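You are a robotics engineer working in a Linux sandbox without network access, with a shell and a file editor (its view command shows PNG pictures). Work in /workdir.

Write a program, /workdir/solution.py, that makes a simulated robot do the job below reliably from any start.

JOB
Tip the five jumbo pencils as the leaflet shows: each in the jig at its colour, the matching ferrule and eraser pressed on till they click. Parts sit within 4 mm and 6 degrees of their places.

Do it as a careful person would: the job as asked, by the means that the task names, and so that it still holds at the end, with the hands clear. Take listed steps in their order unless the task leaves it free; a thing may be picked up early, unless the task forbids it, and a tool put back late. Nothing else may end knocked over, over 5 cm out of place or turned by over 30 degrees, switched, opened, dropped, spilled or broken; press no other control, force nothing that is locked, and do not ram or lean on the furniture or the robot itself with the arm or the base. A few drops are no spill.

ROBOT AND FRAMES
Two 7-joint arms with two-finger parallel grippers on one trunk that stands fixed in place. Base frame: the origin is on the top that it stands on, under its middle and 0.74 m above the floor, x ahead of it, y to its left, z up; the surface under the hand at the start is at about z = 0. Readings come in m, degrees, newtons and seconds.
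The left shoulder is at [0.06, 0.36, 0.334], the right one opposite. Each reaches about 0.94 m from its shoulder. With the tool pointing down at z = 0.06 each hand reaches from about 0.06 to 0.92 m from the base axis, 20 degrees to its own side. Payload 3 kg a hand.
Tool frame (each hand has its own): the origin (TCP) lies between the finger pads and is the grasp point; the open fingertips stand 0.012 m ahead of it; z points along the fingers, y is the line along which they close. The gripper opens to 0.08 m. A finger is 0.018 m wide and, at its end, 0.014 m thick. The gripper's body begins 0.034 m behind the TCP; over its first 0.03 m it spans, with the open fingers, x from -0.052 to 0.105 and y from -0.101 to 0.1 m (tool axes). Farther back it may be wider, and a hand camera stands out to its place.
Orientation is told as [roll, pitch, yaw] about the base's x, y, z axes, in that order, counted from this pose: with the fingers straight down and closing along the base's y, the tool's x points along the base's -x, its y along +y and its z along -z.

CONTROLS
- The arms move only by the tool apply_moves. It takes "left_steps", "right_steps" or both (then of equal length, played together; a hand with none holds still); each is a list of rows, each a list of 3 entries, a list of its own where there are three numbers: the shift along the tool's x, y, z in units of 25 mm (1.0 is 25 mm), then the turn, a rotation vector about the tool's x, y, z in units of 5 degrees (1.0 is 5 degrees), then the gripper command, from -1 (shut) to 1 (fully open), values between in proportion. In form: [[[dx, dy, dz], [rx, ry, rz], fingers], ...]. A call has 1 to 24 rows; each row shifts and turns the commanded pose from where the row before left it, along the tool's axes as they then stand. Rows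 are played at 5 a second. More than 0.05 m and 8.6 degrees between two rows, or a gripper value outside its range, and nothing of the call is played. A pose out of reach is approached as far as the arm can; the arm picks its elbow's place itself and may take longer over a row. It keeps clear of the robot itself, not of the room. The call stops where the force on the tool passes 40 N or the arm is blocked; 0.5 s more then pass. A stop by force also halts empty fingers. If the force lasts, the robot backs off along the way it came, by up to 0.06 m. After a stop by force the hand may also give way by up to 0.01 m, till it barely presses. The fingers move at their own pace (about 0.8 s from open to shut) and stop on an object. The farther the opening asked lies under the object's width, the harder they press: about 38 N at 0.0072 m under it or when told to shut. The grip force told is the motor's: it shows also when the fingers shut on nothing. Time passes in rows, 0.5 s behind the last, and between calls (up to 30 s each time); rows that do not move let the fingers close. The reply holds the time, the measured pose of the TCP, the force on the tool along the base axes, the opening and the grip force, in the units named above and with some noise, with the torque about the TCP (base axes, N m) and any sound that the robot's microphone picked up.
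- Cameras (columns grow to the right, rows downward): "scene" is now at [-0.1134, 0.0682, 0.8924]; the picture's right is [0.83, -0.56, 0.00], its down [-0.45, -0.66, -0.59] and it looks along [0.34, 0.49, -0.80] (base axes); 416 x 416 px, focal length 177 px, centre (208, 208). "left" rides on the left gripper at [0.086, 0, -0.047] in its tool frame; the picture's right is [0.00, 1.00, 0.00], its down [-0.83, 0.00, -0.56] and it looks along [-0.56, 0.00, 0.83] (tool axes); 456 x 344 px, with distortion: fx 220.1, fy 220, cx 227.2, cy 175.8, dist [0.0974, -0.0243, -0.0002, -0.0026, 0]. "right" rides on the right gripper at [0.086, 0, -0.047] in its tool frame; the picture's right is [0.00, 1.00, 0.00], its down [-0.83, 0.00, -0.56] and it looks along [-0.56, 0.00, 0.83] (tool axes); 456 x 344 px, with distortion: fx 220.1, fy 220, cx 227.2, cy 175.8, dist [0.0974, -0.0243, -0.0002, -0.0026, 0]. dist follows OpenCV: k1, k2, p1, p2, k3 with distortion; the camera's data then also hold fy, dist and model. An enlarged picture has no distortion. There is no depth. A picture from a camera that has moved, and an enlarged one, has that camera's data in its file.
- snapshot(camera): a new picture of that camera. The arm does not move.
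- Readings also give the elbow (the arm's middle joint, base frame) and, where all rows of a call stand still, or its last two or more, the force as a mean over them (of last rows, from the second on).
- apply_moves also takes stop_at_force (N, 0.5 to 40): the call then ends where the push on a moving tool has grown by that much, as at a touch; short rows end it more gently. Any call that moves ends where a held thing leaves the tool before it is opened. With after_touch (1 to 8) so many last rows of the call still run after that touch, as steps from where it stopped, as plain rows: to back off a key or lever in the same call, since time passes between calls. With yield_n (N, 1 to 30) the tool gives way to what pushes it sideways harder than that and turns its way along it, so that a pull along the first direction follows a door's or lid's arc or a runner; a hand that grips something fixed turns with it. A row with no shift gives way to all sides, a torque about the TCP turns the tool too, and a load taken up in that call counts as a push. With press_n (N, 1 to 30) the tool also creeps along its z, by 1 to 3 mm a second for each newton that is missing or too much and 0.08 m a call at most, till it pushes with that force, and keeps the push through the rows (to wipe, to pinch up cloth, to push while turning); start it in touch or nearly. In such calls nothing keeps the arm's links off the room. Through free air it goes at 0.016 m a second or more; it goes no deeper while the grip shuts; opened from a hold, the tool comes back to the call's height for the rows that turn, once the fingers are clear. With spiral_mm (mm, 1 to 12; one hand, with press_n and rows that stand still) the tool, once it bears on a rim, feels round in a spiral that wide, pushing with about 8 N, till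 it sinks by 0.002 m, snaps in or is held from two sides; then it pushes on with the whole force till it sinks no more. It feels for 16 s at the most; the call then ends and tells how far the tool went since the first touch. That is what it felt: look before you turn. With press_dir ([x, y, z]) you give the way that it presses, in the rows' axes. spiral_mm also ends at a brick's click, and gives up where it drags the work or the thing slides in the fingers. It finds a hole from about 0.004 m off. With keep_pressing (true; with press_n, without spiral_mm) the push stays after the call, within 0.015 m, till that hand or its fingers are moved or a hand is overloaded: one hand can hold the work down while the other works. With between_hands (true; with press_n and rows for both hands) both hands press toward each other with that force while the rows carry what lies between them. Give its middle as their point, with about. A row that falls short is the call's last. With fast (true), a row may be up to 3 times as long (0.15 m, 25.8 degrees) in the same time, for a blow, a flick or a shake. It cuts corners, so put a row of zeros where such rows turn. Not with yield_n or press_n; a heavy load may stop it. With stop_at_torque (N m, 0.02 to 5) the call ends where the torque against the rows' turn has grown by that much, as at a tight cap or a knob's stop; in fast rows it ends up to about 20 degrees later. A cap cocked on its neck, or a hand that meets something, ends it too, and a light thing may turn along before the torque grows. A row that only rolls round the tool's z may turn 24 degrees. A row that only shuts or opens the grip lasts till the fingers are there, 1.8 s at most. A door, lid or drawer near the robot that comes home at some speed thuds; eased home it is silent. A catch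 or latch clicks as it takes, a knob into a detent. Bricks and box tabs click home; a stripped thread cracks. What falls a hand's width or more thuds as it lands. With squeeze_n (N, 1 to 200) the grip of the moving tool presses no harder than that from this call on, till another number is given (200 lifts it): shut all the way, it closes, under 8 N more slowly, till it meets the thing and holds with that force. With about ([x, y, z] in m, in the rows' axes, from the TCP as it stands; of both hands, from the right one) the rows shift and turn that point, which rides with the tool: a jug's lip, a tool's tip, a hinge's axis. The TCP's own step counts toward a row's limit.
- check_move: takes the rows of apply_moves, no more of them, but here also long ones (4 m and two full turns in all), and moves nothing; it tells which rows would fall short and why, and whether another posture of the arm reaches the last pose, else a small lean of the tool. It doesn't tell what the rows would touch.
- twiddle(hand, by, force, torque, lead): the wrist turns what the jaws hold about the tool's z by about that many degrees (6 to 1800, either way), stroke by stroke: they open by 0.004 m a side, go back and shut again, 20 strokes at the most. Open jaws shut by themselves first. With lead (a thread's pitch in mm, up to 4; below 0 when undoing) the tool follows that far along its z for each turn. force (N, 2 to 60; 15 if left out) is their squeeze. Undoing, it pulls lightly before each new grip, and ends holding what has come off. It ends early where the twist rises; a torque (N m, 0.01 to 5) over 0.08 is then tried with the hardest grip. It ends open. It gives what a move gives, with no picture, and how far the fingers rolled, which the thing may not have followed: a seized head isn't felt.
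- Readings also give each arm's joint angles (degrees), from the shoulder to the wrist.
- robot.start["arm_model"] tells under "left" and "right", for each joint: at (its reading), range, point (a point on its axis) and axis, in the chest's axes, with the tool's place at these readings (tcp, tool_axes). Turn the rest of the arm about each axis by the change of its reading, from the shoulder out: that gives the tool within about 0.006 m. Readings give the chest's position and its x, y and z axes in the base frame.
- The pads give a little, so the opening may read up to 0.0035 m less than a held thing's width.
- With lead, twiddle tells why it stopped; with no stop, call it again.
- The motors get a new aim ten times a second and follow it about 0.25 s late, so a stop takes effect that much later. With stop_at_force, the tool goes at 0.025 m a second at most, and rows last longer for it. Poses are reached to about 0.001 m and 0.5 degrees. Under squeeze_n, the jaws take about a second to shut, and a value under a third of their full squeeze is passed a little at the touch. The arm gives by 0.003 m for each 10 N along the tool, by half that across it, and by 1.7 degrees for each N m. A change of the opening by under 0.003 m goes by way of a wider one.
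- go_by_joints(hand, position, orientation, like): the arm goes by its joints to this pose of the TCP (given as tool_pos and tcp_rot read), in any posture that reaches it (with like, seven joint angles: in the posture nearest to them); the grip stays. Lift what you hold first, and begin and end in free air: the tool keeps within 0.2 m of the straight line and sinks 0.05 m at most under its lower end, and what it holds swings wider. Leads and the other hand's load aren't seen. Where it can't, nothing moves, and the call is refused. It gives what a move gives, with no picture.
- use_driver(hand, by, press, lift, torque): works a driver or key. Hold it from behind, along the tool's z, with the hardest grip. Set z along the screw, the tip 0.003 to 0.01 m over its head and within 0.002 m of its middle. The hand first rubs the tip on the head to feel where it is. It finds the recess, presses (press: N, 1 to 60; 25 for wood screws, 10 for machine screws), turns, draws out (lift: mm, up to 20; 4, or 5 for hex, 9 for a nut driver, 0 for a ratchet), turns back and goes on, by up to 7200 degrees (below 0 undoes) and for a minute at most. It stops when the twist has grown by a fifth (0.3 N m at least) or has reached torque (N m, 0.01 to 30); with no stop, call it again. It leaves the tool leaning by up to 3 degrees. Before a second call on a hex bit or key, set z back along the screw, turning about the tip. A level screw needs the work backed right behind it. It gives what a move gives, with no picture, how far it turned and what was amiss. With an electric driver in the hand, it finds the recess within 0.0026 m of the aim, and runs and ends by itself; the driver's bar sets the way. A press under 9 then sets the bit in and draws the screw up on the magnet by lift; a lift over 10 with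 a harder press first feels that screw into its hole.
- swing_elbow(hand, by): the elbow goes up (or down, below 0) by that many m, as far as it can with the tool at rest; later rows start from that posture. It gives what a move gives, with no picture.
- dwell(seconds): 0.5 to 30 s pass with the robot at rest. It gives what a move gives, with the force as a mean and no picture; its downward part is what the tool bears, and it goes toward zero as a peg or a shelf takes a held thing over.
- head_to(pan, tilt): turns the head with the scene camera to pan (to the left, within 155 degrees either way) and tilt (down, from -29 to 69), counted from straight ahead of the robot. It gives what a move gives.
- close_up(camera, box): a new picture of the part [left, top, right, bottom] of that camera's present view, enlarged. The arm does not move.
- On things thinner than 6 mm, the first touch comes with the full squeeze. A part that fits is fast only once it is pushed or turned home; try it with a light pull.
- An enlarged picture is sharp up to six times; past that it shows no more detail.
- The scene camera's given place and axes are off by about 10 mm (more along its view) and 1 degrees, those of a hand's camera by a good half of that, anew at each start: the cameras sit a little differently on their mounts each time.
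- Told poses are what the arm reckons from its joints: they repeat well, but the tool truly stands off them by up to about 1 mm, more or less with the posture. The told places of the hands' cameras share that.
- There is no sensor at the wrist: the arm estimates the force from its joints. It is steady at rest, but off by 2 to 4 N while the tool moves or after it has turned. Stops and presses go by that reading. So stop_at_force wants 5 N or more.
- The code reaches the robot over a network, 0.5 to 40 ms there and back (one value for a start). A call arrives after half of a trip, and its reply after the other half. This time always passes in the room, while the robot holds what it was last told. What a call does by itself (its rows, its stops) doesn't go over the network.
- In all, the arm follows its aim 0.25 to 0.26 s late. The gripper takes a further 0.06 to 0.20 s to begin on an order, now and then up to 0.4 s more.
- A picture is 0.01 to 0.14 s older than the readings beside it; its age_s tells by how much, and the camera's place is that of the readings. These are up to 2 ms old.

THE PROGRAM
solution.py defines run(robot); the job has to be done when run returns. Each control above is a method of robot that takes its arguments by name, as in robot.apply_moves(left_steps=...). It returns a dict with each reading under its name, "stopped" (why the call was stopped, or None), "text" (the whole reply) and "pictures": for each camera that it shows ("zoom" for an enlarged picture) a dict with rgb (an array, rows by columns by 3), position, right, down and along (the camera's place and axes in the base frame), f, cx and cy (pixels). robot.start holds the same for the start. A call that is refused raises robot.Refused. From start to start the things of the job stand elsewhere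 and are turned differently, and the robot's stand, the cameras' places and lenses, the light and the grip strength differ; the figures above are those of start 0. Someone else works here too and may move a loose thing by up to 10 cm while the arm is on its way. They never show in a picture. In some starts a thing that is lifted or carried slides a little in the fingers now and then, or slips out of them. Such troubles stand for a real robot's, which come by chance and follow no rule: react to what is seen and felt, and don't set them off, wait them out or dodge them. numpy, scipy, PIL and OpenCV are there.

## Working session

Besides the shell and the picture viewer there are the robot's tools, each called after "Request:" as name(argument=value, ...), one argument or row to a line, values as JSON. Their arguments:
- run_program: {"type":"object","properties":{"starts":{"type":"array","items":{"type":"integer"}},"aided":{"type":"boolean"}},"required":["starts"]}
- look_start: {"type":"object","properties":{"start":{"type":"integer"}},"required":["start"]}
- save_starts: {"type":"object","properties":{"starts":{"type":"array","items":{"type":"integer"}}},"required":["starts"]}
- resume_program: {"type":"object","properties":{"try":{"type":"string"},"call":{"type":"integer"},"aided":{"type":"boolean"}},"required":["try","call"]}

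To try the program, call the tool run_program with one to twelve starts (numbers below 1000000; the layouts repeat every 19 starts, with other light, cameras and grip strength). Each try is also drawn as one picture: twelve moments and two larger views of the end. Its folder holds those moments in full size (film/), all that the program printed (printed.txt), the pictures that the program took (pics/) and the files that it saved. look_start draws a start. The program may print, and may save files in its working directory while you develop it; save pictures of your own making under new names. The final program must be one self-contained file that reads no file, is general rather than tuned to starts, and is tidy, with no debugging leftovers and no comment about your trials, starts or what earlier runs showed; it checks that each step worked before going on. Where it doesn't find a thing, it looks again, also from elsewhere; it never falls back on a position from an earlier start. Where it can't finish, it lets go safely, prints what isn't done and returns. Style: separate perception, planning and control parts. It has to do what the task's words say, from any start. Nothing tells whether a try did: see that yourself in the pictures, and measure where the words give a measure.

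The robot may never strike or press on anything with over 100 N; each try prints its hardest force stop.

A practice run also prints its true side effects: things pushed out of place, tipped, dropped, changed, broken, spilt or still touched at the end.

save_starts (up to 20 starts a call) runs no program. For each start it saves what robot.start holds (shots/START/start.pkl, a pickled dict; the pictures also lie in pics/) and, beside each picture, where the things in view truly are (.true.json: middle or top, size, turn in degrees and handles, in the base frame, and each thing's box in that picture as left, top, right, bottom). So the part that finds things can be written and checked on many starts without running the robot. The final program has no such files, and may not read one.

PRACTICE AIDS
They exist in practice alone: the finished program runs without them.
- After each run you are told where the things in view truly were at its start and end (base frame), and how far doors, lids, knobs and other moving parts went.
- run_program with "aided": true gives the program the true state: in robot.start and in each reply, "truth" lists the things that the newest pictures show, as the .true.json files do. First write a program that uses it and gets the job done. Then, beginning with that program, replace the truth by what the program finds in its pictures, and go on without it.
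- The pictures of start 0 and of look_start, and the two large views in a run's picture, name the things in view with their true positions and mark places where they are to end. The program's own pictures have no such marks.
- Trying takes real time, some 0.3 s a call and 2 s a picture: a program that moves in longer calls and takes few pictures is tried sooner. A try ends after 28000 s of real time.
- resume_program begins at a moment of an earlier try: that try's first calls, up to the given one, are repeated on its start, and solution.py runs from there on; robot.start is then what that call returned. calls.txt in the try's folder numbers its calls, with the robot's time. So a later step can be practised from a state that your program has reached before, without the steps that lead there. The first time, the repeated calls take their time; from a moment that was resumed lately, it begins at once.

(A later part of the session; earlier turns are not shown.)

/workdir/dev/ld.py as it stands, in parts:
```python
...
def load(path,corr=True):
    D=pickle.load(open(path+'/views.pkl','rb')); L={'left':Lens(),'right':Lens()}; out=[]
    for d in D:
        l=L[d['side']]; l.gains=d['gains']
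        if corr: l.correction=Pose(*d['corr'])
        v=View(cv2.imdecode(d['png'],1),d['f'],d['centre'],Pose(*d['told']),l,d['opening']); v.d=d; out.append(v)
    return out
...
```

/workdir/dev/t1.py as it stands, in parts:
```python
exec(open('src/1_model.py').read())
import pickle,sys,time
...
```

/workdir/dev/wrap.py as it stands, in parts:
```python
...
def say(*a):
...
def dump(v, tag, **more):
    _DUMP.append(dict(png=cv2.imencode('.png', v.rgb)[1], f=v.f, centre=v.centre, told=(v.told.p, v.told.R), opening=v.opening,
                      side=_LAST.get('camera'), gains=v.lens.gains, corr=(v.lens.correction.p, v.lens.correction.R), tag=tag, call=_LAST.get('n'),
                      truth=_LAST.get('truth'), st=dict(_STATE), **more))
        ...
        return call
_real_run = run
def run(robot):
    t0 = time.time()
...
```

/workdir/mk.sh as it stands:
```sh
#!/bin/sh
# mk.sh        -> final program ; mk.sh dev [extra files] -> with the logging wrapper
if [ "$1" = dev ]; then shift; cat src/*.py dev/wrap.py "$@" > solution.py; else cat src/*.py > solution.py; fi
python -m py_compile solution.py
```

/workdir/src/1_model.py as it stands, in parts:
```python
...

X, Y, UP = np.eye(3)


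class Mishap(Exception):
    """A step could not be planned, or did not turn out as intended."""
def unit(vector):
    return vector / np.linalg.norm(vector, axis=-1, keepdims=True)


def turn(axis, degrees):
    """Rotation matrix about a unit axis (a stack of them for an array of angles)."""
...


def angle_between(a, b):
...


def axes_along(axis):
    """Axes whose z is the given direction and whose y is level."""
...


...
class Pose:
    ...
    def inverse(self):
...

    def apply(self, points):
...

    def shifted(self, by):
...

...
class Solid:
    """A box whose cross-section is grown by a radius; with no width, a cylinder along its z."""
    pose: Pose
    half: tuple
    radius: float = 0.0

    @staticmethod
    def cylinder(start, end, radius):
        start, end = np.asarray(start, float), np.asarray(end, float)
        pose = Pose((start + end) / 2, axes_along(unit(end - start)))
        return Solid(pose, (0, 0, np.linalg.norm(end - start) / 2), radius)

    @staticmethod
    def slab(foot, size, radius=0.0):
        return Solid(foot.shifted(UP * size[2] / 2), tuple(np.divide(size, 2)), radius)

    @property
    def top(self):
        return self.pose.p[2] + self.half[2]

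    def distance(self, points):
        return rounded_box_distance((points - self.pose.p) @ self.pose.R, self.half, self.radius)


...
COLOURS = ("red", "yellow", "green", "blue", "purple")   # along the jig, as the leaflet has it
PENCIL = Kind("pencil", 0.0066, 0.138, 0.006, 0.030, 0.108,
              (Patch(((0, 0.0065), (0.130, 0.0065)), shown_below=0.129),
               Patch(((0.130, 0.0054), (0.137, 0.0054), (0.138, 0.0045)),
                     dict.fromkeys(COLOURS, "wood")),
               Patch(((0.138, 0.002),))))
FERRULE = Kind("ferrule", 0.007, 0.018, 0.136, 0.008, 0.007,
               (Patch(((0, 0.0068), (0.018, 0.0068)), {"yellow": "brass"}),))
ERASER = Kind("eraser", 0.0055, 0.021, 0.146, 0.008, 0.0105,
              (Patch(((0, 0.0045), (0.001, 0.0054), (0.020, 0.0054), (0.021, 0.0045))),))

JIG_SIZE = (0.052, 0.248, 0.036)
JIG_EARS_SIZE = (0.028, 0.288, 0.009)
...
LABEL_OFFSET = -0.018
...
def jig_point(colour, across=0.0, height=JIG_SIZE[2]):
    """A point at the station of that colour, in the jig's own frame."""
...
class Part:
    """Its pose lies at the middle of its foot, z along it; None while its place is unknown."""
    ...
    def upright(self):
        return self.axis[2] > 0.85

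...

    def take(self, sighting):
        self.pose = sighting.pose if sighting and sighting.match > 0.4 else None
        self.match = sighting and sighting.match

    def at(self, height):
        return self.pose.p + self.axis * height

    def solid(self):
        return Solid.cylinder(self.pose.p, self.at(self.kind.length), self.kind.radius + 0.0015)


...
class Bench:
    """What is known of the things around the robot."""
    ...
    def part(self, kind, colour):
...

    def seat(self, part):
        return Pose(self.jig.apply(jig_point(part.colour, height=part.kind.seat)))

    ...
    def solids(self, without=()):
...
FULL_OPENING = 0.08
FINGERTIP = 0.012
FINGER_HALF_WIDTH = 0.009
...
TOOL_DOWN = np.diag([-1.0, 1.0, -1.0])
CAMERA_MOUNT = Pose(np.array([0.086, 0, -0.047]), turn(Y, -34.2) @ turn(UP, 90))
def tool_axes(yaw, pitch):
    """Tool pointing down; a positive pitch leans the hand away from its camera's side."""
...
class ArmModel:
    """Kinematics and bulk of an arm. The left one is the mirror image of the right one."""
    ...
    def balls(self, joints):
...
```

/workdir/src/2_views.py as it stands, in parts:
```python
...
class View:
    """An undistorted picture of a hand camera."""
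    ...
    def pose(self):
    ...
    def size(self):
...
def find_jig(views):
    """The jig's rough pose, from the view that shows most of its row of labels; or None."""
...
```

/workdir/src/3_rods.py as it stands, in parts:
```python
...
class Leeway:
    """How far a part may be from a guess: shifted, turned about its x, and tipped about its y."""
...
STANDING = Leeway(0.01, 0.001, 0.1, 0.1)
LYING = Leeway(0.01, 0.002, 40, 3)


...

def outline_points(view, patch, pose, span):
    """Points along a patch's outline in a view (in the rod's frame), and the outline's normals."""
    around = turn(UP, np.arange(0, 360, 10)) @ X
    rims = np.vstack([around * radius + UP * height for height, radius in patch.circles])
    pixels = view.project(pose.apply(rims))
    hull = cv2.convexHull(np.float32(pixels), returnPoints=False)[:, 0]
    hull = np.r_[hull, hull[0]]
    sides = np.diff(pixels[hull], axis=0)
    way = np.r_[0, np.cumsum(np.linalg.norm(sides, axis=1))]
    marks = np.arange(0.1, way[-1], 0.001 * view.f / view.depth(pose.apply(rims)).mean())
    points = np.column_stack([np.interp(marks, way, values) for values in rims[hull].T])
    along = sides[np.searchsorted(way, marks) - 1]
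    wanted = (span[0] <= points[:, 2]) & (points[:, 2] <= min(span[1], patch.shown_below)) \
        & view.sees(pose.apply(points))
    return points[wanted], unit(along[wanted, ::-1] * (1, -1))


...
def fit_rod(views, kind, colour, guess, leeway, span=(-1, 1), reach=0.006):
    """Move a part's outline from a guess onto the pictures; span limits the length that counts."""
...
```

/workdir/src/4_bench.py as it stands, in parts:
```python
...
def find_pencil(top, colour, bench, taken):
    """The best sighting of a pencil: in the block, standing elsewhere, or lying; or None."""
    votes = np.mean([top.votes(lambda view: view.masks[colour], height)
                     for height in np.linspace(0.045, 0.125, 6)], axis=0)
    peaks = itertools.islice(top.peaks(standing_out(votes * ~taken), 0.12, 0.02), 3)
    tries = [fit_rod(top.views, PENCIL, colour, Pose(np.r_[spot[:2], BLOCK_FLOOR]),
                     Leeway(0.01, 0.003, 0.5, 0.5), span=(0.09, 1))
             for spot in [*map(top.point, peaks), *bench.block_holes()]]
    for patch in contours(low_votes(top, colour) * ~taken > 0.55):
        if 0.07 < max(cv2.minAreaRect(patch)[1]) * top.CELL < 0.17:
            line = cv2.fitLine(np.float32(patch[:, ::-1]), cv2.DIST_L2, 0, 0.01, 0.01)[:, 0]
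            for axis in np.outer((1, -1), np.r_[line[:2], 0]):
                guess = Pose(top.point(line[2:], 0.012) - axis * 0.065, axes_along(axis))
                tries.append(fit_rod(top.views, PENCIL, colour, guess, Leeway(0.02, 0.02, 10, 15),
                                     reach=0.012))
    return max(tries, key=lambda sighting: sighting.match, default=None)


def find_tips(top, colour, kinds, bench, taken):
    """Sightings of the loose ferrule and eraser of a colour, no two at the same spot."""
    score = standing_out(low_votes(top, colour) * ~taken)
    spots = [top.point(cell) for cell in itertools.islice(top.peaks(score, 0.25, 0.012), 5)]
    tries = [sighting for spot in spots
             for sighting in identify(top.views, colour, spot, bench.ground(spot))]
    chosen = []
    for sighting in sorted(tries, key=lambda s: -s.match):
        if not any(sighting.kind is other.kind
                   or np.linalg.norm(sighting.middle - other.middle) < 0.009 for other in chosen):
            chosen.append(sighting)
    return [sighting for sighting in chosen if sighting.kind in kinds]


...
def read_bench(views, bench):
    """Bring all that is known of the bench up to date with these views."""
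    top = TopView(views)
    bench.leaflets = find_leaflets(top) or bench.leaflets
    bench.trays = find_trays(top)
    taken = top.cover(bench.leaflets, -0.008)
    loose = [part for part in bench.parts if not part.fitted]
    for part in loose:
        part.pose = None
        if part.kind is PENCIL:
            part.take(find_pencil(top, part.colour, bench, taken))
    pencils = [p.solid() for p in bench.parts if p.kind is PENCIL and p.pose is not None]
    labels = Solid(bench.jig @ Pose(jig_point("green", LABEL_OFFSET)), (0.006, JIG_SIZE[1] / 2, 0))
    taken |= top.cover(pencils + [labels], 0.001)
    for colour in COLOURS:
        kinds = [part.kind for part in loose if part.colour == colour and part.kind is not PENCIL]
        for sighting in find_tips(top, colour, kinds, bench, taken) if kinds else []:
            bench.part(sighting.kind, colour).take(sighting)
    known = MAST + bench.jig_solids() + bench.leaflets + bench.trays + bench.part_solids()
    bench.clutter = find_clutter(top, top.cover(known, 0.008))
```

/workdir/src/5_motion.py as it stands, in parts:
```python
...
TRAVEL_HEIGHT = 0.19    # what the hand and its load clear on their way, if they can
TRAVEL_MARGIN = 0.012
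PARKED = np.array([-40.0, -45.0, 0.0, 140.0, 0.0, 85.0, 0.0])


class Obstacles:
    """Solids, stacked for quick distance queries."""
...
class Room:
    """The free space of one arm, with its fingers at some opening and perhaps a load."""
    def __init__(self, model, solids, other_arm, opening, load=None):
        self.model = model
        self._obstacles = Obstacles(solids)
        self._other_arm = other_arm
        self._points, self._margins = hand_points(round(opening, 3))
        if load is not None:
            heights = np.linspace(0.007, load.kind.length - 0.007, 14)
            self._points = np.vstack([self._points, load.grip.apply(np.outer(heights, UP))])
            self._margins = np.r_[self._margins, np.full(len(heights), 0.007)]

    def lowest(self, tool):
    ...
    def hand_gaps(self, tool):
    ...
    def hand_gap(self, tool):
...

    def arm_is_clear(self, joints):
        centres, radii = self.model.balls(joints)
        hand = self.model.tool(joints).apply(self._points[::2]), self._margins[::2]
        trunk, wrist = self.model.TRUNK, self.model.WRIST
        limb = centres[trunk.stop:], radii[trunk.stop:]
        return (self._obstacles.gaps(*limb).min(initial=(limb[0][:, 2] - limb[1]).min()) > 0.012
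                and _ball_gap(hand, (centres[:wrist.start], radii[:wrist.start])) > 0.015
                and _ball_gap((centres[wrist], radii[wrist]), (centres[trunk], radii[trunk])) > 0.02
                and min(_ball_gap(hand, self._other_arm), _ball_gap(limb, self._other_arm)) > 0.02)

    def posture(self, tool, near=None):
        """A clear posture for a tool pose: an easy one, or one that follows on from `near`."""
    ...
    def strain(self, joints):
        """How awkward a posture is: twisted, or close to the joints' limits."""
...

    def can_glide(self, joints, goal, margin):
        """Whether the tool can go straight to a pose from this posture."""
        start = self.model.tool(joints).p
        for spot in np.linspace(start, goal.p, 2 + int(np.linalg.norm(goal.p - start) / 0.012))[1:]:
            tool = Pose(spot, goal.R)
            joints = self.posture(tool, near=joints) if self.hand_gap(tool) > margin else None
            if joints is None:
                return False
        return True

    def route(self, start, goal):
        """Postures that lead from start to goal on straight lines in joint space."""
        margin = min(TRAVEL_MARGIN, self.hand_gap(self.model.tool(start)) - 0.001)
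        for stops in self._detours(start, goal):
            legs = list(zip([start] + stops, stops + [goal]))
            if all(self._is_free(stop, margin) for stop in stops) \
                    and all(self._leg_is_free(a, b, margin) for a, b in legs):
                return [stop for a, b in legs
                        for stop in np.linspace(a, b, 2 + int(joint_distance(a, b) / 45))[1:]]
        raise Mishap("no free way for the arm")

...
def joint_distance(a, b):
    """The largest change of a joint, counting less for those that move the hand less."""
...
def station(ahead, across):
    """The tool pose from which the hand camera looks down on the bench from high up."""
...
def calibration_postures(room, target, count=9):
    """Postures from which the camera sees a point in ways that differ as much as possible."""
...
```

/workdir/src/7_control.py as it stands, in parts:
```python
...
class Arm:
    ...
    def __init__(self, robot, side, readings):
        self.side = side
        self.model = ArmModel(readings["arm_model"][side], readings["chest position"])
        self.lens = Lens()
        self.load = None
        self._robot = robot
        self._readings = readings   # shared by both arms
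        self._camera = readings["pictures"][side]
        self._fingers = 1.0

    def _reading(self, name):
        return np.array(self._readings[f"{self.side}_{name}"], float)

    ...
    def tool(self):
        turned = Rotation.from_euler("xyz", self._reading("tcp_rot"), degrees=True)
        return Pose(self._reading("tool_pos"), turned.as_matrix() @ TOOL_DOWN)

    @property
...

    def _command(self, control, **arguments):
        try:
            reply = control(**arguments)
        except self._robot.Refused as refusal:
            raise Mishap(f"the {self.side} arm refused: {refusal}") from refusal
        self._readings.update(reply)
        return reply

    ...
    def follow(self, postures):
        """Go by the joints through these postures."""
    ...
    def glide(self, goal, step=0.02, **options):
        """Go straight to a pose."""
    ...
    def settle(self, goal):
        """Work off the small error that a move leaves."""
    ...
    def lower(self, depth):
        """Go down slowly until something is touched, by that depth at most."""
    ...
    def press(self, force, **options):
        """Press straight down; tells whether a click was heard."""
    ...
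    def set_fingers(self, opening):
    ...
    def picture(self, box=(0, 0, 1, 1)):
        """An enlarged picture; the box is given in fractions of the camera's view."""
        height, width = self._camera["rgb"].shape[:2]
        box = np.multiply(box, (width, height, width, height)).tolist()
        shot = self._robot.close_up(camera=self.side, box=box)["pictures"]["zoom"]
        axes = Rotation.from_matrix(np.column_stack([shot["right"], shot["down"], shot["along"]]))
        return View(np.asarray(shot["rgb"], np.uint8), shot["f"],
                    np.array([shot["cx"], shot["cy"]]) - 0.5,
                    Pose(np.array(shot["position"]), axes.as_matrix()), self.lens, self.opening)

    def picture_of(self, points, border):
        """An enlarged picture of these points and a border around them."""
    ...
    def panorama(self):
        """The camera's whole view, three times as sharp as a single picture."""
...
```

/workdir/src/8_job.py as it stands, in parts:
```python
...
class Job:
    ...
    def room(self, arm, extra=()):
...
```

View /workdir/pics/m.png

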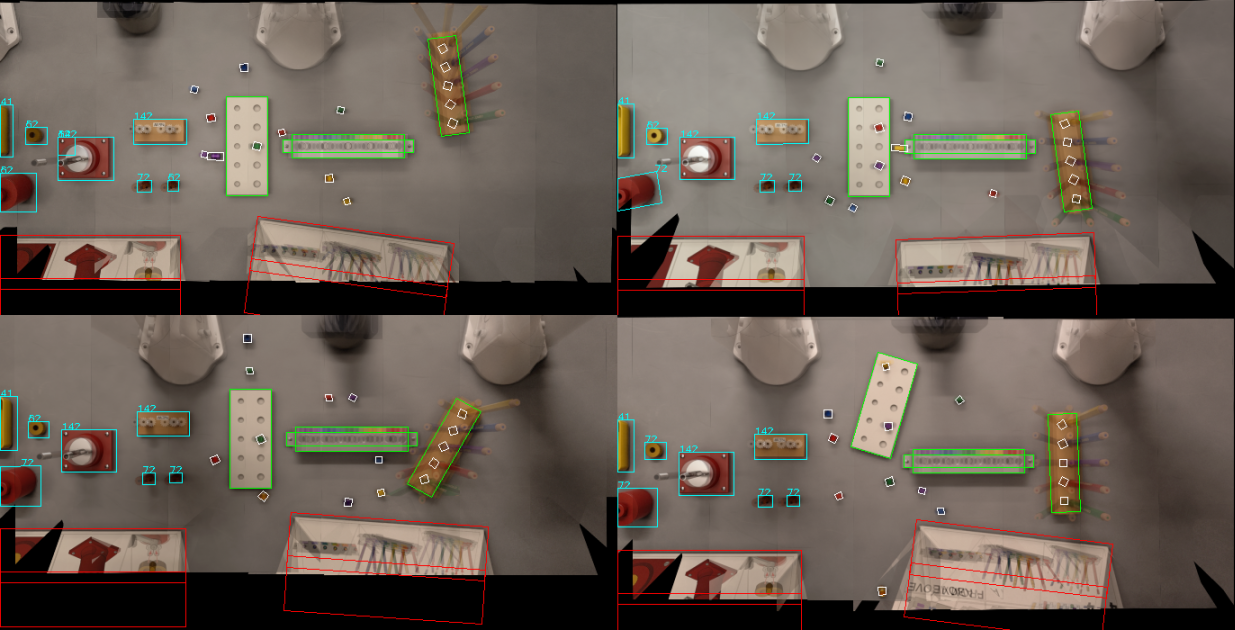

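```bash
cd /workdir && cat > src/6_grips.py <<'E'


# --- Grips, and the ways down to a part and to its seat

APPROACH_OPENING = 0.026
LEAST_GAP = 0.0008
UPRIGHT_SLANTS = (0, 12, -12, 25, -25, 38, 48)
LYING_SLANTS = (-40, -46, -52, -60, 60, 68, -70, -80, 80, -90, 90)


@dataclass
class Load:
    part: Part
    grip: Pose   # the part's pose in the tool frame


@dataclass
class Descent:
    """A tool pose, and the posture above it from which the tool goes straight down."""
    tool: Pose
    hover: np.ndarray
    cost: float


def grip_pose(kind, slant, lying, bare):
    """A part between the pads, slanted against the fingers, with its foot sticking out."""
    axes = tool_axes(0, slant).T
    out = -axes[:, 2]
    side = 1 if out[0] > 0 else -1
    through = UP * 0.004
    if lying:
        lowest_corner = np.array([-side * FINGER_HALF_WIDTH, 0, FINGERTIP])
        through = lowest_corner + side * np.cross(Y, out) * (kind.radius - 0.0015)
    to_edges = ((side * FINGER_HALF_WIDTH, 0, FINGERTIP) - through)[::2]
    in_pads = (np.abs(to_edges) / np.maximum(np.abs(out[::2]), 1e-6)).min()
    return Pose(through + out * (in_pads + bare + 0.003 * min(1, abs(slant) / 35)), axes)


def grips(part):
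    """(cost, grip) for each way of holding a part as it stands or lies, the handiest first."""
    kind, lying = part.kind, not part.upright
    holds = np.arange(kind.bare, 0, -0.035) if lying else [kind.bare]
    options = [((slant / 30) ** 2 + 30 * (kind.bare - bare), grip_pose(kind, slant, lying, bare))
               for slant in (LYING_SLANTS if lying else UPRIGHT_SLANTS) for bare in holds]
    return sorted(options, key=lambda option: option[0])


def tools_around(pose, grip):
    """The tool poses that hold a part at this pose in this grip, closing along a level line."""
    step = 10 if pose.R[2, 2] > UPRIGHT else 180
    return [Pose(pose.p, pose.R @ spin) @ grip.inverse() for spin in turn(UP, range(0, 360, step))]


def best_descent(room, tools, height, budget=np.inf):
    """The descent to the roomiest and easiest of these poses, from that height if it can be."""
    options = []
    for crowding, tool in sorted(((room.crowding(t), t) for t in tools), key=lambda pair: pair[0]):
        if crowding >= budget:
            break
        joints = room.posture(tool)
        if joints is None or crowding + room.strain(joints) >= budget:
            continue
        hover, rise = room.climb(joints, height - tool.p[2])
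        cost = crowding + max(map(room.strain, (joints, hover))) + 20 * (height - tool.p[2] - rise)
        if rise > min(0.06, height - tool.p[2] - 0.001) and cost < budget:
            options.append(Descent(tool, hover, cost))
            budget = cost
    return options[-1] if options else None


def hover_height(grip):
    return TRAVEL_HEIGHT + np.linalg.norm(grip.p)


def plan_carry(room, part, goals, budget=np.inf):
    """How best to pick a part so that it can be left at one of the goals.

    Gives the whole cost, the grip and the descent to the part; or None.
    """
    best = None
    for cost, grip in grips(part):
        height = hover_height(grip)
        pick = best_descent(room, tools_around(part.pose, grip), height, budget - cost)
        place = pick and plan_placing(room, grip, goals, budget - cost - pick.cost)
        if place:
            budget = cost + pick.cost + place.cost
            best = budget, grip, pick
    return best


def plan_placing(room, grip, goals, budget=np.inf):
    tools = [tool for goal in goals for tool in tools_around(goal, grip)]
    return best_descent(room, tools, hover_height(grip), budget)


def free_places(solids, part, around, count=6):
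    """Poses for a part, standing or lying as it does, on the clearest spots of the bench."""
    obstacles = Obstacles(solids)
    spots = [np.array([x, around[1] + y, 0.0])
             for x in np.arange(0.12, 0.55, 0.02) for y in np.arange(-0.4, 0.4, 0.02)]

    def room_at(spot):
        low, high = (obstacles.gaps((spot + UP * z)[None]).min(initial=0.1) for z in (0.005, 0.1))
        return min(low, 0.04 + part.kind.length / 2, 0.6 * high) \
            - 0.02 * np.linalg.norm(spot - around)

    chosen = []
    for spot in sorted(spots, key=room_at, reverse=True):
        if len(chosen) < count and all(np.linalg.norm(spot - other) > 0.05 for other in chosen):
            chosen.append(spot)
    if part.upright:
        return [Pose(spot) for spot in chosen]
    poses = [Pose(spot + UP * part.kind.radius - axis * part.kind.length / 2, axes_along(axis))
             for spot in chosen for axis in turn(UP, range(0, 360, 30)) @ X]
    spine = np.outer(np.linspace(0, part.kind.length, 12), UP)
    return [pose for pose in poses if obstacles.gaps(pose.apply(spine)).min(initial=1) > 0.02]
E
python - <<'E'
p='src/5_motion.py'; s=open(p).read()
a=s.index('    def can_glide('); b=s.index('    def route(')
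s=s[:a]+'''    def climb(self, joints, height):
        """The posture after the tool has risen as much of that height as it can, and the rise."""
        start, risen = self.model.tool(joints), 0.0
        for rise in np.linspace(0, height, 2 + int(height / 0.02))[1:]:
            tool = start.shifted(UP * rise)
            higher = self.posture(tool, near=joints) if self.hand_gap(tool) > LEAST_GAP else None
            if higher is None:
                break
            joints, risen = higher, rise
        return joints, risen

'''+s[b:]
s=s.replace('''    def arm_is_clear(''','''    def crowding(self, tool):
        """A cost that grows as things come close to the hand; infinite if they would touch."""
        gaps = self.hand_gaps(tool)
        if gaps.min(initial=self.lowest(tool)) < LEAST_GAP:
            return np.inf
        return (4 * np.maximum(0, 1 - gaps / 0.008) ** 2 + np.maximum(0, 1 - gaps / 0.03) ** 2).sum()

    def arm_is_clear(''')
s=s.replace("load.kind.length","load.part.kind.length")
s=s.replace('''TRAVEL_MARGIN = 0.012
''','''TRAVEL_MARGIN = 0.012
LEAST_GAP = 0.0008
''')
open(p,'w').write(s)
p='src/6_grips.py'; s=open(p).read()
s=s.replace('LEAST_GAP = 0.0008\n','')
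open(p,'w').write(s)
p='src/1_model.py'; s=open(p).read()
s=s.replace("return self.axis[2] > 0.85","return self.axis[2] > UPRIGHT")
s=s.replace('''X, Y, UP = np.eye(3)
''','''X, Y, UP = np.eye(3)
UPRIGHT = 0.85   # a rod whose axis rises more steeply than this stands; otherwise it lies
''')
open(p,'w').write(s)
E
cat > dev/t6.py <<'E'
exec(open('dev/ld.py').read())
st=pickle.load(open(glob.glob('shots/*/start.pkl')[0],'rb'))
M={s:ArmModel(st['arm_model'][s],st['chest position']) for s in('left','right')}
cover=[Solid.slab(Pose(X),(3,3,0.28))]
for jy in (0.47,0.07,-0.13):
    b=Bench([],Pose(np.array([0.3,jy,0])))
    for side,o in(('left','right'),('right','left')):
        r=Room(M[side],b.solids()+cover,M[o].balls(PARKED),0.08)
        for x in (0.24,0.40,0.43):
            print(jy,side,x,[ (lambda q: '-' if q is None else round(float(r.strain(q)),1))(r.posture(station(x,jy+d))) for d in np.arange(0.35,-0.5,-0.1)])
for k in (FERRULE,ERASER):
  for sl,ly in((0,0),(25,0),(48,0),(-40,1),(60,1),(90,1)):
    g=grip_pose(k,sl,ly,k.bare); print(k.name,sl,ly,g.p.round(4),g.apply(UP*k.length).round(4))
E
python dev/t6.py
```

```text
0.47 left 0.24 [0.1, 0.1, 0.1, 0.0, 0.0, 0.0, 0.0, 0.0, 0.1]
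0.47 left 0.4 [0.1, 0.1, 0.1, 0.2, 0.0, 0.0, 0.1, 0.3, 0.0]
0.47 left 0.43 [0.1, 0.0, 0.0, 0.3, 0.5, 0.0, 0.1, 0.0, 0.0]
0.47 right 0.24 ['-', '-', '-', '-', '-', 0.1, 0.1, 0.1, 0.1]
0.47 right 0.4 ['-', '-', '-', '-', '-', '-', '-', 0.1, 0.1]
0.47 right 0.43 ['-', '-', '-', '-', '-', '-', '-', 0.1, 0.0]
0.07 left 0.24 [0.0, 0.0, 0.0, 0.0, 0.1, 0.2, 0.1, 0.1, '-']
0.07 left 0.4 [0.0, 0.0, 0.1, 0.3, 0.0, 0.1, 0.1, '-', '-']
0.07 left 0.43 [0.5, 0.0, 0.1, 0.0, 0.0, 0.1, 0.1, '-', '-']
0.07 right 0.24 ['-', 0.1, 0.1, 0.1, 0.1, 0.1, 0.0, 0.0, 0.0]
0.07 right 0.4 ['-', '-', '-', 0.1, 0.1, 0.1, 0.5, 0.0, 0.0]
0.07 right 0.43 ['-', '-', '-', 0.1, 0.0, 0.0, 0.1, 0.7, 0.0]
-0.13 left 0.24 [0.0, 0.0, 0.1, 0.2, 0.1, 0.1, '-', '-', '-']
-0.13 left 0.4 [0.1, 0.3, 0.0, 0.1, 0.1, '-', '-', '-', '-']
-0.13 left 0.43 [0.1, 0.0, 0.0, 0.1, 0.1, '-', '-', '-', '-']
-0.13 right 0.24 [0.1, 0.1, 0.1, 0.1, 0.0, 0.0, 0.0, 0.0, 0.0]
-0.13 right 0.4 ['-', 0.1, 0.1, 0.1, 0.5, 0.0, 0.0, 0.1, 0.8]
-0.13 right 0.43 ['-', 0.1, 0.0, 0.0, 0.1, 0.7, 0.0, 0.5, 0.0]
ferrule 0 0 [0.    0.    0.019] [0.    0.    0.001]
ferrule 25 0 [-0.0076  0.      0.0203] [0.    0.    0.004]
ferrule 48 0 [-0.0163  0.      0.0187] [-0.0029  0.      0.0066]
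ferrule -40 1 [0.0046 0.     0.0197] [-0.007   0.      0.0059]
ferrule 60 1 [-0.0107  0.      0.017 ] [0.0049 0.     0.008 ]
ferrule 90 1 [-0.019   0.      0.0065] [-0.001   0.      0.0065]
eraser 0 0 [0.     0.     0.0225] [0.     0.     0.0015]
eraser 25 0 [-0.0091  0.      0.0235] [-0.0002  0.      0.0044]
eraser 48 0 [-0.0189  0.      0.021 ] [-0.0033  0.      0.007 ]
eraser -40 1 [0.0049 0.     0.0223] [-0.0086  0.      0.0063]
eraser 60 1 [-0.0107  0.      0.0188] [0.0075 0.     0.0082]
eraser 90 1 [-0.0225  0.      0.008 ] [-0.0015  0.      0.008 ]
```

```bash
cd /workdir && python - <<'E'
p='src/7_control.py'; s=open(p).read()
s=s.replace('''        self._fingers = 1.0

''','''        self._fingers = 1.0
        self._offsets = []          # of the tool's place as the pictures tell it from its reading

''',1)
s=s.replace('''        return Pose(self._reading("tool_pos"), turned.as_matrix() @ TOOL_DOWN)
''','''        offset = np.median(self._offsets or [np.zeros(3)], axis=0) + UP * self.lens.level
        return Pose(self._reading("tool_pos") + offset, turned.as_matrix() @ TOOL_DOWN)
''')
s=s.replace('''        return View(np.asarray(shot["rgb"], np.uint8), shot["f"],
                    np.array([shot["cx"], shot["cy"]]) - 0.5,
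                    Pose(np.array(shot["position"]), axes.as_matrix()), self.lens, self.opening)
''','''        told = Pose(np.array(shot["position"]), axes.as_matrix())
        self._offsets.append((told @ CAMERA_MOUNT.inverse()).p - self._reading("tool_pos"))
        return View(np.asarray(shot["rgb"], np.uint8), shot["f"],
                    np.array([shot["cx"], shot["cy"]]) - 0.5, told, self.lens, self.opening)
''')
s=s.replace('''    def _command(self, control''','''    def holds(self, kind):
        return abs(self.opening - 2 * kind.radius + 0.001) < 0.003

    def _command(self, control''')
open(p,'w').write(s)
p='src/1_model.py'; s=open(p).read()
s=s.replace('''    def take(self, sighting):
        self.pose = sighting.pose if sighting and sighting.match > 0.4 else None
        self.match = sighting and sighting.match

''','''    @property
    def ends(self):
        return np.array([self.at(0), self.at(self.kind.length)])

''')
s=s.replace('''Solid.cylinder(self.pose.p, self.at(self.kind.length), self.kind.radius + 0.0015)''','''Solid.cylinder(*self.ends, self.kind.radius + 0.0015)''')
s=s.replace('''    def seat(self, part):''','''    def stack(self, part):
        """The parts of the same colour that go under this one, from the jig up."""
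        return [self.part(kind, part.colour) for kind in KINDS[:KINDS.index(part.kind)]]

    def seat(self, part):''')
s=s.replace('''JIG_SIZE = (''','''KINDS = (PENCIL, FERRULE, ERASER)                        # in the order of the leaflet's steps

JIG_SIZE = (''',1).replace('''0.0045))),))

KINDS''','''0.0045))),))
KINDS''')
open(p,'w').write(s)
p='src/4_bench.py'; s=open(p).read()
s=s.replace('''            part.take(find_pencil(top, part.colour, bench, taken))
''','''            part.pose = find_pencil(top, part.colour, bench, taken)
''')
s=s.replace("bench.part(sighting.kind, colour).take(sighting)","bench.part(sighting.kind, colour).pose = sighting.pose")
s=s.replace('''    return max(tries, key=lambda sighting: sighting.match, default=None)
''','''    return next((sighting.pose for sighting in credible(tries)), None)
''')
s=s.replace('"""The best sighting of a pencil:','"""The pose of a pencil:')
s=s.replace("for sighting in sorted(tries, key=lambda s: -s.match):","for sighting in credible(tries):")
open(p,'w').write(s)
p='src/3_rods.py'; s=open(p).read()
s=s.replace('''def outline_points(''','''def credible(sightings):
    """Those that the pictures bear out well enough, the best first."""
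    return sorted((s for s in sightings if s.match > 0.4), key=lambda s: -s.match)


def outline_points(''')
s=s.replace('''LYING = Leeway(0.01, 0.002, 40, 3)
''','''LEANING = Leeway(0.01, 0.001, 1.5, 1.5)
LYING = Leeway(0.01, 0.002, 40, 3)
HELD = Leeway(0.002, 0.002, 0.3, 3)
''')
open(p,'w').write(s)
E
cat > src/8_job.py <<'E'


# ======================================================================================
# The job
# ======================================================================================

LOOK_GAP = 0.03   # how far over its goal the hand halts for a last look


class Job:
    def __init__(self, robot):
        readings = dict(robot.start)
        self.arms = [Arm(robot, side, readings) for side in ("left", "right")]
        self.bench = Bench([Part(kind, colour) for kind in KINDS for colour in COLOURS])
        self.jigs = {}   # the jig's pose as each calibrated arm reckons it

    # --- Getting about

    def other(self, arm):
        return next(a for a in self.arms if a is not arm)

    def room(self, arm, solids, opening=APPROACH_OPENING):
        """The arm's room while the other one is parked."""
        return Room(arm.model, solids, self.other(arm).model.balls(PARKED), opening)

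    def travel(self, arm, joints, keep_out=()):
        """Park the other arm and bring this one to a posture."""
        for mover, goal in ((self.other(arm), PARKED), (arm, joints)):
            if mover is arm or joint_distance(mover.joints, goal) > 12:
                still = self.other(mover)
                room = Room(mover.model, self.bench.solids() + list(keep_out),
                            still.model.balls(still.joints), mover.opening, mover.load)
                mover.follow(room.route(mover.joints, goal))

    # --- Getting to know the bench

    def look_down(self, ahead, across, keep_out=(), arm=None):
        arm = arm or self.arms[int(across < 0)]
        arm.set_fingers(FULL_OPENING)
        room = self.room(arm, self.bench.solids() + list(keep_out), FULL_OPENING)
        joints = room.posture(station(ahead, across))
        if joints is None:
            return []
        self.travel(arm, joints, keep_out)
        return [arm.panorama()]

    def survey(self, keep_out=(), shift=0.0):
        stations = zip(itertools.cycle((0.25, 0.42)), np.arange(0.35, -0.5, -0.1) + shift)
        return [view for ahead, aside in stations
                for view in self.look_down(ahead, self.bench.jig.p[1] + aside, keep_out)]

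    def get_ready(self):
        for arm in self.arms:
            arm.glide(arm.tool.shifted(UP * (0.40 - arm.tool.p[2])))
            out = arm.tool.p - arm.model.shoulder
            bearing = np.clip(np.degrees(np.arctan2(out[1], out[0])), -30, 30)
            arm.glide(Pose(arm.model.shoulder + turn(UP, bearing) @ (0.37, 0, 0.07), arm.tool.R))
        unknown = [Solid.slab(Pose(X), (3, 3, 0.28))]
        for across in (0.15, -0.15, 0.45, -0.45, 0.3, 0.01, -0.3):
            self.bench.jig = find_jig(self.look_down(0.3, across, unknown))
            if self.bench.jig:
                break
        else:
            raise Mishap("the jig was not found")
        views = self.survey(unknown)
        for arm in self.arms[::-1]:
            own = [view for view in views if view.lens is arm.lens]
            self.calibrate(arm, own + self.look_down(0.3, arm.model.side * 0.1, unknown, arm))
        self.bench.jig = self.jigs[self.arms[int(self.bench.jig.p[1] < 0)]]
        read_bench(views, self.bench)

    def calibrate(self, arm, views):
        jig = self.bench.jig
        unknown = [Solid.slab(Pose(X), (3, 3, 0.16)),
                   Solid.slab(Pose(X * (jig.p[0] + 0.6)), (1, 3, 0.27))]
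        labels = jig.apply([jig_point(colour, LABEL_OFFSET) for colour in COLOURS])
        room = self.room(arm, self.bench.solids() + unknown, FULL_OPENING)
        close_views = []
        for joints in calibration_postures(room, labels.mean(0)):
            self.travel(arm, joints, unknown)
            close_views.append(arm.picture_of(labels, 0.04))
        self.travel(arm, PARKED, unknown)
        self.jigs[arm] = calibrate(arm.lens, views + close_views, views, jig)

    # --- Handling a part

    def choose(self, part, goals, solids):
        """The best arm, grip and descent for taking a part to one of the goals; or None."""
        best, budget = None, np.inf
        for arm in sorted(self.arms, key=lambda arm: np.linalg.norm(arm.model.shoulder - part.middle)):
            plan = plan_carry(self.room(arm, solids), part, goals, budget)
            if plan:
                budget, best = plan[0], (arm, *plan[1:])
        return best

    def watch(self, arm, part, views):
        """Look at a part where it ought to be, and correct its pose."""
        span = (max(-1, part.kind.length - 0.05), 1) if part.upright else (-1, 1)
        leeway = LYING if not part.upright else LEANING if part.kind is PENCIL else STANDING
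        views.append(arm.picture_of(np.array([part.at(max(0, span[0])), part.ends[1]]), 0.025))
        if fit_rod(views[-1:], part.kind, part.colour, part.pose, leeway, span).match < 0.3:
            raise Mishap(f"the {part} is not where it was")
        part.pose = fit_rod(views, part.kind, part.colour, part.pose, leeway, span).pose

    def watch_load(self, arm):
        """Check that the load is still there, and correct how it sits in the fingers."""
        part, grip = arm.load.part, arm.load.grip
        if not arm.holds(part.kind):
            raise Mishap(f"the {part} slipped out")
        view = arm.picture_of((arm.tool @ grip).apply(np.outer((0, part.kind.bare), UP)), 0.02)
        seen = fit_rod([view], part.kind, part.colour, view.tool @ grip, HELD, (-1, part.kind.bare))

    def pick(self, part, arm, grip, descent):
        arm.set_fingers(APPROACH_OPENING)
        self.travel(arm, descent.hover)
        views = []
        for gap in (LOOK_GAP, 0.02):
            self.watch(arm, part, views)
            goal = tool_on(part, grip, descent.tool)
            arm.glide(goal.shifted(UP * gap))
        arm.settle(goal.shifted(UP * gap))
        arm.glide(goal, step=0.003, stop_at_force=9)
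        arm.set_fingers(0)
        if not arm.holds(part.kind):
            raise Mishap(f"the fingers missed the {part}")
        arm.load = Load(part, between_pads(arm.tool.inverse() @ part.pose))
        part.pose = None
        arm.glide(arm.tool.shifted(UP * 0.04), step=0.005, stop_at_force=12)
        arm.glide(arm.model.tool(descent.hover))
        self.watch_load(arm)

    def mount(self, arm):
        part, stack = arm.load.part, self.bench.stack(arm.load.part)
        seat = Pose(self.jigs[arm].apply(jig_point(part.colour, height=part.kind.seat)))
        descent = plan_placing(self.room(arm, self.bench.solids(stack)), arm.load.grip, [seat])
        if descent is None:
            raise Mishap(f"no way to seat the {part}")
        self.travel(arm, descent.hover)
        views = []
        for gap in (LOOK_GAP, 0.004):
            if stack:
                self.watch(arm, stack[-1], views)
                seat = Pose(np.r_[stack[-1].ends[1, :2], part.kind.seat])
            self.watch_load(arm)
            goal = tool_on(replace(part, pose=seat), arm.load.grip, descent.tool)
            arm.glide(goal.shifted(UP * (part.kind.entry + gap)))
        arm.settle(goal.shifted(UP * (part.kind.entry + gap)))
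        arm.lower(part.kind.entry + gap + 0.002)
        if stack and not any(arm.press(force) for force in (8, 12, 16)):
            raise Mishap(f"the {part} did not click")
        if arm.tool.p[2] - goal.p[2] > 0.004:
            raise Mishap(f"the {part} did not go in")
        arm.set_fingers(APPROACH_OPENING)
        arm.load, part.pose, part.fitted = None, seat, True
        arm.glide(arm.tool.shifted(UP * LOOK_GAP), step=0.005)
        self.watch(arm, part, [])
        arm.glide(arm.model.tool(descent.hover))

    def fit(self, part):
        if part.pose is None:
            raise Mishap(f"the {part} was not found")
        plan = self.choose(part, [self.bench.seat(part)], self.bench.solids([part, *self.bench.stack(part)]))
        if plan is None:
            print("no plan", part)
            return
        self.pick(part, *plan)
        self.mount(plan[0])


def run(robot):
    job = Job(robot)
    job.get_ready()
    for part in job.bench.parts:
        if all(p.fitted for p in job.bench.stack(part)):
            job.fit(part)
E
cat >> src/6_grips.py <<'E'


def tool_on(part, grip, planned):
    """A planned tool pose, moved to where the part has now been seen."""
    pose = part.pose
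    if part.upright:
        held_at = -grip.p @ grip.R[:, 2]
        pose = Pose(part.at(held_at) - UP * held_at)
    else:
        pose = Pose(pose.p, axes_along(part.axis))
    return min(tools_around(pose, grip), key=lambda tool: np.linalg.norm(tool.R - planned.R))


def between_pads(grip):
    """The grip after the closing fingers have centred the part."""
    axis = unit(grip.R[:, 2] * (1, 0, 1))
    return Pose(grip.p * (1, 0, 1), np.column_stack([np.cross(Y, axis), Y, axis]))
E
```

```text
(no output)
```

```bash
cd /workdir && python - <<'E'
p='src/6_grips.py'; s=open(p).read()
a=s.index('def tools_around'); b=s.index('def best_descent')
s=s[:a]+'''def tools_around(poses, grip):
    """The tool poses that hold a part at these poses in this grip, closing along a level line."""
    return [Pose(pose.p, pose.R @ spin) @ grip.inverse() for pose in poses
            for spin in turn(UP, range(0, 360, 10 if pose.R[2, 2] > UPRIGHT else 180))]


'''+s[b:]
s=s.replace("tools_around(part.pose, grip), height","tools_around(part.poses, grip), height")
s=s.replace('''    tools = [tool for goal in goals for tool in tools_around(goal, grip)]
    return best_descent(room, tools, hover_height(grip), budget)''','''    return best_descent(room, tools_around(goals, grip), hover_height(grip), budget)''')
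a=s.index('def tool_on')
s=s[:a]+'''def tool_on(poses, grip, planned):
    """A planned tool pose, moved to where the part or its seat has now been seen."""
    return min(tools_around(poses, grip), key=lambda tool: np.linalg.norm(tool.R - planned.R))


def between_pads(part, tool):
    """How a part sits in the tool, foot outward, once the closing fingers have centred it."""
    ends = tool.inverse().apply(part.ends) * (1, 0, 1)
    if part.kind is not PENCIL and np.linalg.norm(ends[1]) > np.linalg.norm(ends[0]):
        ends = ends[::-1]
    axis = unit(ends[1] - ends[0])
    return Pose(ends[0], np.column_stack([np.cross(Y, axis), Y, axis]))
'''
open(p,'w').write(s)
p='src/1_model.py'; s=open(p).read()
s=s.replace('''    def at(self, height):''','''    @property
    def poses(self):
        """The poses to grip it by: plumb if it stands; if a tip lies, with either end as foot."""
        if self.upright:
            return [Pose(self.at(self.kind.bare + 0.01) - UP * (self.kind.bare + 0.01))]
        both = [Pose(end, axes_along(unit(self.middle - end))) for end in self.ends]
        return both[:1] if self.kind is PENCIL else both

    def at(self, height):''')
open(p,'w').write(s)
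p='src/8_job.py'; s=open(p).read()
s=s.replace("tool_on(part, grip, descent.tool)","tool_on(part.poses, grip, descent.tool)")
s=s.replace("tool_on(replace(part, pose=seat), ","tool_on([seat], ")
s=s.replace("between_pads(arm.tool.inverse() @ part.pose)","between_pads(part, arm.tool)")
open(p,'w').write(s)
p='dev/wrap.py'; s=open(p).read()
s=s.replace("corr=(v.lens.correction.p, v.lens.correction.R),","corr=(v.lens.correction.p, v.lens.correction.R), level=v.lens.level,")
s=s.replace('''_real_run = run
''','''_TN = {'pencil': 'jumbo pencil', 'ferrule': 'ferrule', 'eraser': 'eraser plug'}
def _pr(p): return None if p is None else (p.p, p.R)
def _truth_err(kind, pose, axes):
    T = [t for t in _LAST.get('truth') or [] if t['name'] == _TN[kind.name]]
    if not T: return ''
    m = pose.apply(UP * kind.length / 2); t = min(T, key=lambda t: np.linalg.norm(t['centre'] - m))
    side = axes[:, 1]; e = (m - t['centre']) @ np.column_stack([np.cross(UP, side), side, UP])
    return 'err %s tilt %.1f/%s' % (np.round(e * 1000, 1).tolist(), angle_between(pose.R[:, 2], UP), t.get('tilt'))
_fit_rod = fit_rod
def fit_rod(views, kind, colour, guess, leeway, span=(-1, 1), reach=0.006):
    s = _fit_rod(views, kind, colour, guess, leeway, span, reach)
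    if views[-1].size[0] < 1000:
        v = views[-1]
        if not hasattr(v, 'n'):
            v.n = len(_DUMP); dump(v, 'held' if leeway.across < 0.004 else 'look', kind=kind.name, colour=colour, guess=_pr(guess), fit=_pr(s.pose), span=span)
        d = (s.pose.apply(UP * np.clip(span, 0, kind.length).mean()) - guess.apply(UP * np.clip(span, 0, kind.length).mean())) @ v.tool.R
        say('  fit v%d n%d' % (v.n, len(views)), colour, kind.name, 'HELD' if leeway.across < 0.004 else '', 'match %.2f' % s.match, 'moved', np.round(d * 1000, 1), _truth_err(kind, s.pose, v.tool.R), '| guess', _truth_err(kind, guess, v.tool.R))
    return s
_read_bench = read_bench
def read_bench(views, bench):
    for v in views: dump(v, 'survey')
    _read_bench(views, bench)
    sol = lambda S: [(s.pose.p, s.pose.R, s.half, s.radius) for s in S]
    _LAST['nb'] = _LAST.get('nb', 0) + 1
    pickle.dump(dict(jig=_pr(bench.jig), parts=[(_pr(p.pose), p.fitted) for p in bench.parts], leaflets=sol(bench.leaflets), trays=sol(bench.trays), clutter=sol(bench.clutter)), open('bench%d.pkl' % _LAST['nb'], 'wb'))
    say('BENCH', '; '.join('%s%s %s%s' % (p.colour[0], p.kind.name[0], 'MISSING' if p.pose is None else np.round(p.middle, 3).tolist(), '' if p.pose is None or p.upright else 'L') for p in bench.parts))
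def _traced(name, fn):
    def call(self, *a, **k):
        say('>', name, *[getattr(x, 'side', x) for x in a if isinstance(x, (Arm, Part))], 'cpu', round(time.process_time()))
        try: return fn(self, *a, **k)
        except Mishap as m:
            if not hasattr(m, 'said'): m.said = say('!! MISHAP in', name, m)
            raise
    return call
for _n in ('pick', 'mount', 'set_down', 'choose', 'recover', 'calibrate', 'survey', 'move_aside', 'inspect', 'press_home'):
    if hasattr(Job, _n): setattr(Job, _n, _traced(_n, getattr(Job, _n)))
_real_run = run
''')
open(p,'w').write(s)
p='dev/ld.py'; s=open(p).read()
s=s.replace("if corr: l.correction=Pose(*d['corr'])","if corr: l.correction=Pose(*d['corr']); l.level=d.get('level',0)")
s+='''
def load_bench(path):
    d=pickle.load(open(path,'rb')); sol=lambda S:[Solid(Pose(p,R),h,r) for p,R,h,r in S]
    b=Bench([Part(k,c) for k in KINDS for c in COLOURS],Pose(*d['jig']),sol(d['leaflets']),sol(d['trays']),sol(d['clutter']))
    for p,(ps,f) in zip(b.parts,d['parts']): p.pose=ps and Pose(*ps); p.fitted=f
    return b
KN={k.name:k for k in KINDS}
'''
open(p,'w').write(s)
E
./mk.sh dev
```

```text
(no output)
```

Request:
run_program(
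  starts=[23,22],
  aided=true,
)

```text
start 23: the program ran to its end; ended at 253 s after 289 calls; force stops 0; side effects: pt pencil yellow is still touched; picture: runs/015_start23/film.png
truly, at the start (base frame, m): jumbo pencil middle [0.232, 0.19, 0.077], turned -55.0 degrees; jumbo pencil middle [0.128, 0.118, 0.077], turned -30.0 degrees; jumbo pencil middle [0.266, 0.213, 0.077], turned -5.0 degrees; jumbo pencil middle [0.162, 0.142, 0.077], turned 20.0 degrees; jumbo pencil middle [0.197, 0.166, 0.077], turned 45.0 degrees; eraser plug middle [0.479, -0.368, 0.011], turned -145.0 degrees; leaflet middle [0.526, -0.023, 0.133], turned -89.0 degrees; rusty cutter middle [0.39, -0.47, 0.021], turned -90.0 degrees; rusty cutter middle [0.39, -0.53, 0.021], turned -90.0 degrees; new cutter middle [0.27, -0.47, 0.033], turned -90.0 degrees; new cutter middle [0.27, -0.53, 0.033], turned -90.0 degrees; leaflet middle [0.609, -0.67, 0.133], turned -90.0 degrees; cutter board middle [0.27, -0.5, 0.012], turned -90.0 degrees; tip board middle [0.305, -0.305, 0.006], turned -90.0 degrees
truly, at the end (base frame, m): jumbo pencil middle [0.129, 0.117, 0.227], turned -30.0 degrees; jumbo pencil middle [0.162, 0.142, 0.077], turned 20.0 degrees; jumbo pencil middle [0.197, 0.166, 0.077], turned 45.0 degrees; eraser plug middle [0.221, -0.101, 0.011], turned 74.0 degrees; eraser plug middle [0.155, -0.099, 0.011], turned 125.0 degrees; eraser plug middle [0.158, -0.147, 0.011], turned 94.0 degrees; jumbo pencil block middle [0.197, 0.166, 0.016], turned -55.0 degrees
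CRASH              ~~^^^^^^^^^^^^^^^
  File "solution.py", line 1449, in pick
    arm.glide(arm.model.tool(descent.hover))
    ~~~~~~~~~^^^^^^^^^^^^^^^^^^^^^^^^^^^^^^^
  File "solution.py", line 1267, in glide
    raise Mishap(f"the {self.side} arm fell short")
<run_path>.Mishap: the right arm fell short

start 22: the program ran to its end; ended at 275 s after 294 calls; force stops 0; side effects: pt pencil yellow is still touched; picture: runs/015_start22/film.png
truly, at the start (base frame, m): jumbo pencil middle [0.351, 0.281, 0.077], turned -89.0 degrees; jumbo pencil middle [0.225, 0.278, 0.077], turned -64.0 degrees; jumbo pencil middle [0.393, 0.282, 0.077], turned -39.0 degrees; jumbo pencil middle [0.267, 0.279, 0.077], turned -14.0 degrees; jumbo pencil middle [0.309, 0.28, 0.077], turned 11.0 degrees; ferrule middle [0.594, -0.122, 0.009], turned 50.0 degrees; leaflet middle [0.569, 0.16, 0.133], turned -97.0 degrees; rusty cutter middle [0.39, -0.38, 0.021], turned -90.0 degrees; jumbo pencil block middle [0.309, 0.28, 0.016], turned -89.0 degrees; leaflet middle [0.609, -0.52, 0.133], turned -90.0 degrees; new cutter middle [0.27, -0.38, 0.033], turned -90.0 degrees; cutter board middle [0.27, -0.35, 0.012], turned -90.0 degrees; tip board middle [0.181, -0.118, 0.006], turned -107.0 degrees
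truly, at the end (base frame, m): jumbo pencil middle [0.305, 0.166, 0.075], turned 151.0 degrees; jumbo pencil middle [0.303, 0.115, 0.105], turned -154.0 degrees; jumbo pencil middle [0.393, 0.282, 0.077], turned -39.0 degrees; jumbo pencil middle [0.267, 0.279, 0.077], turned -14.0 degrees; jumbo pencil middle [0.309, 0.28, 0.077], turned 11.0 degrees; jumbo pencil block middle [0.309, 0.28, 0.016], turned -89.0 degrees; leaflet middle [0.569, 0.16, 0.133], turned -97.0 degrees; tip board middle [0.181, -0.118, 0.006], turned -107.0 degrees
CRASH fit
    self.mount(plan[0])
    ~~~~~~~~~~^^^^^^^^^
  File "solution.py", line 1559, in call
    try: return fn(self, *a, **k)
                ~~^^^^^^^^^^^^^^^
  File "solution.py", line 1472, in mount
    raise Mishap(f"the {part} did not go in")
<run_path>.Mishap: the yellow pencil did not go in
```

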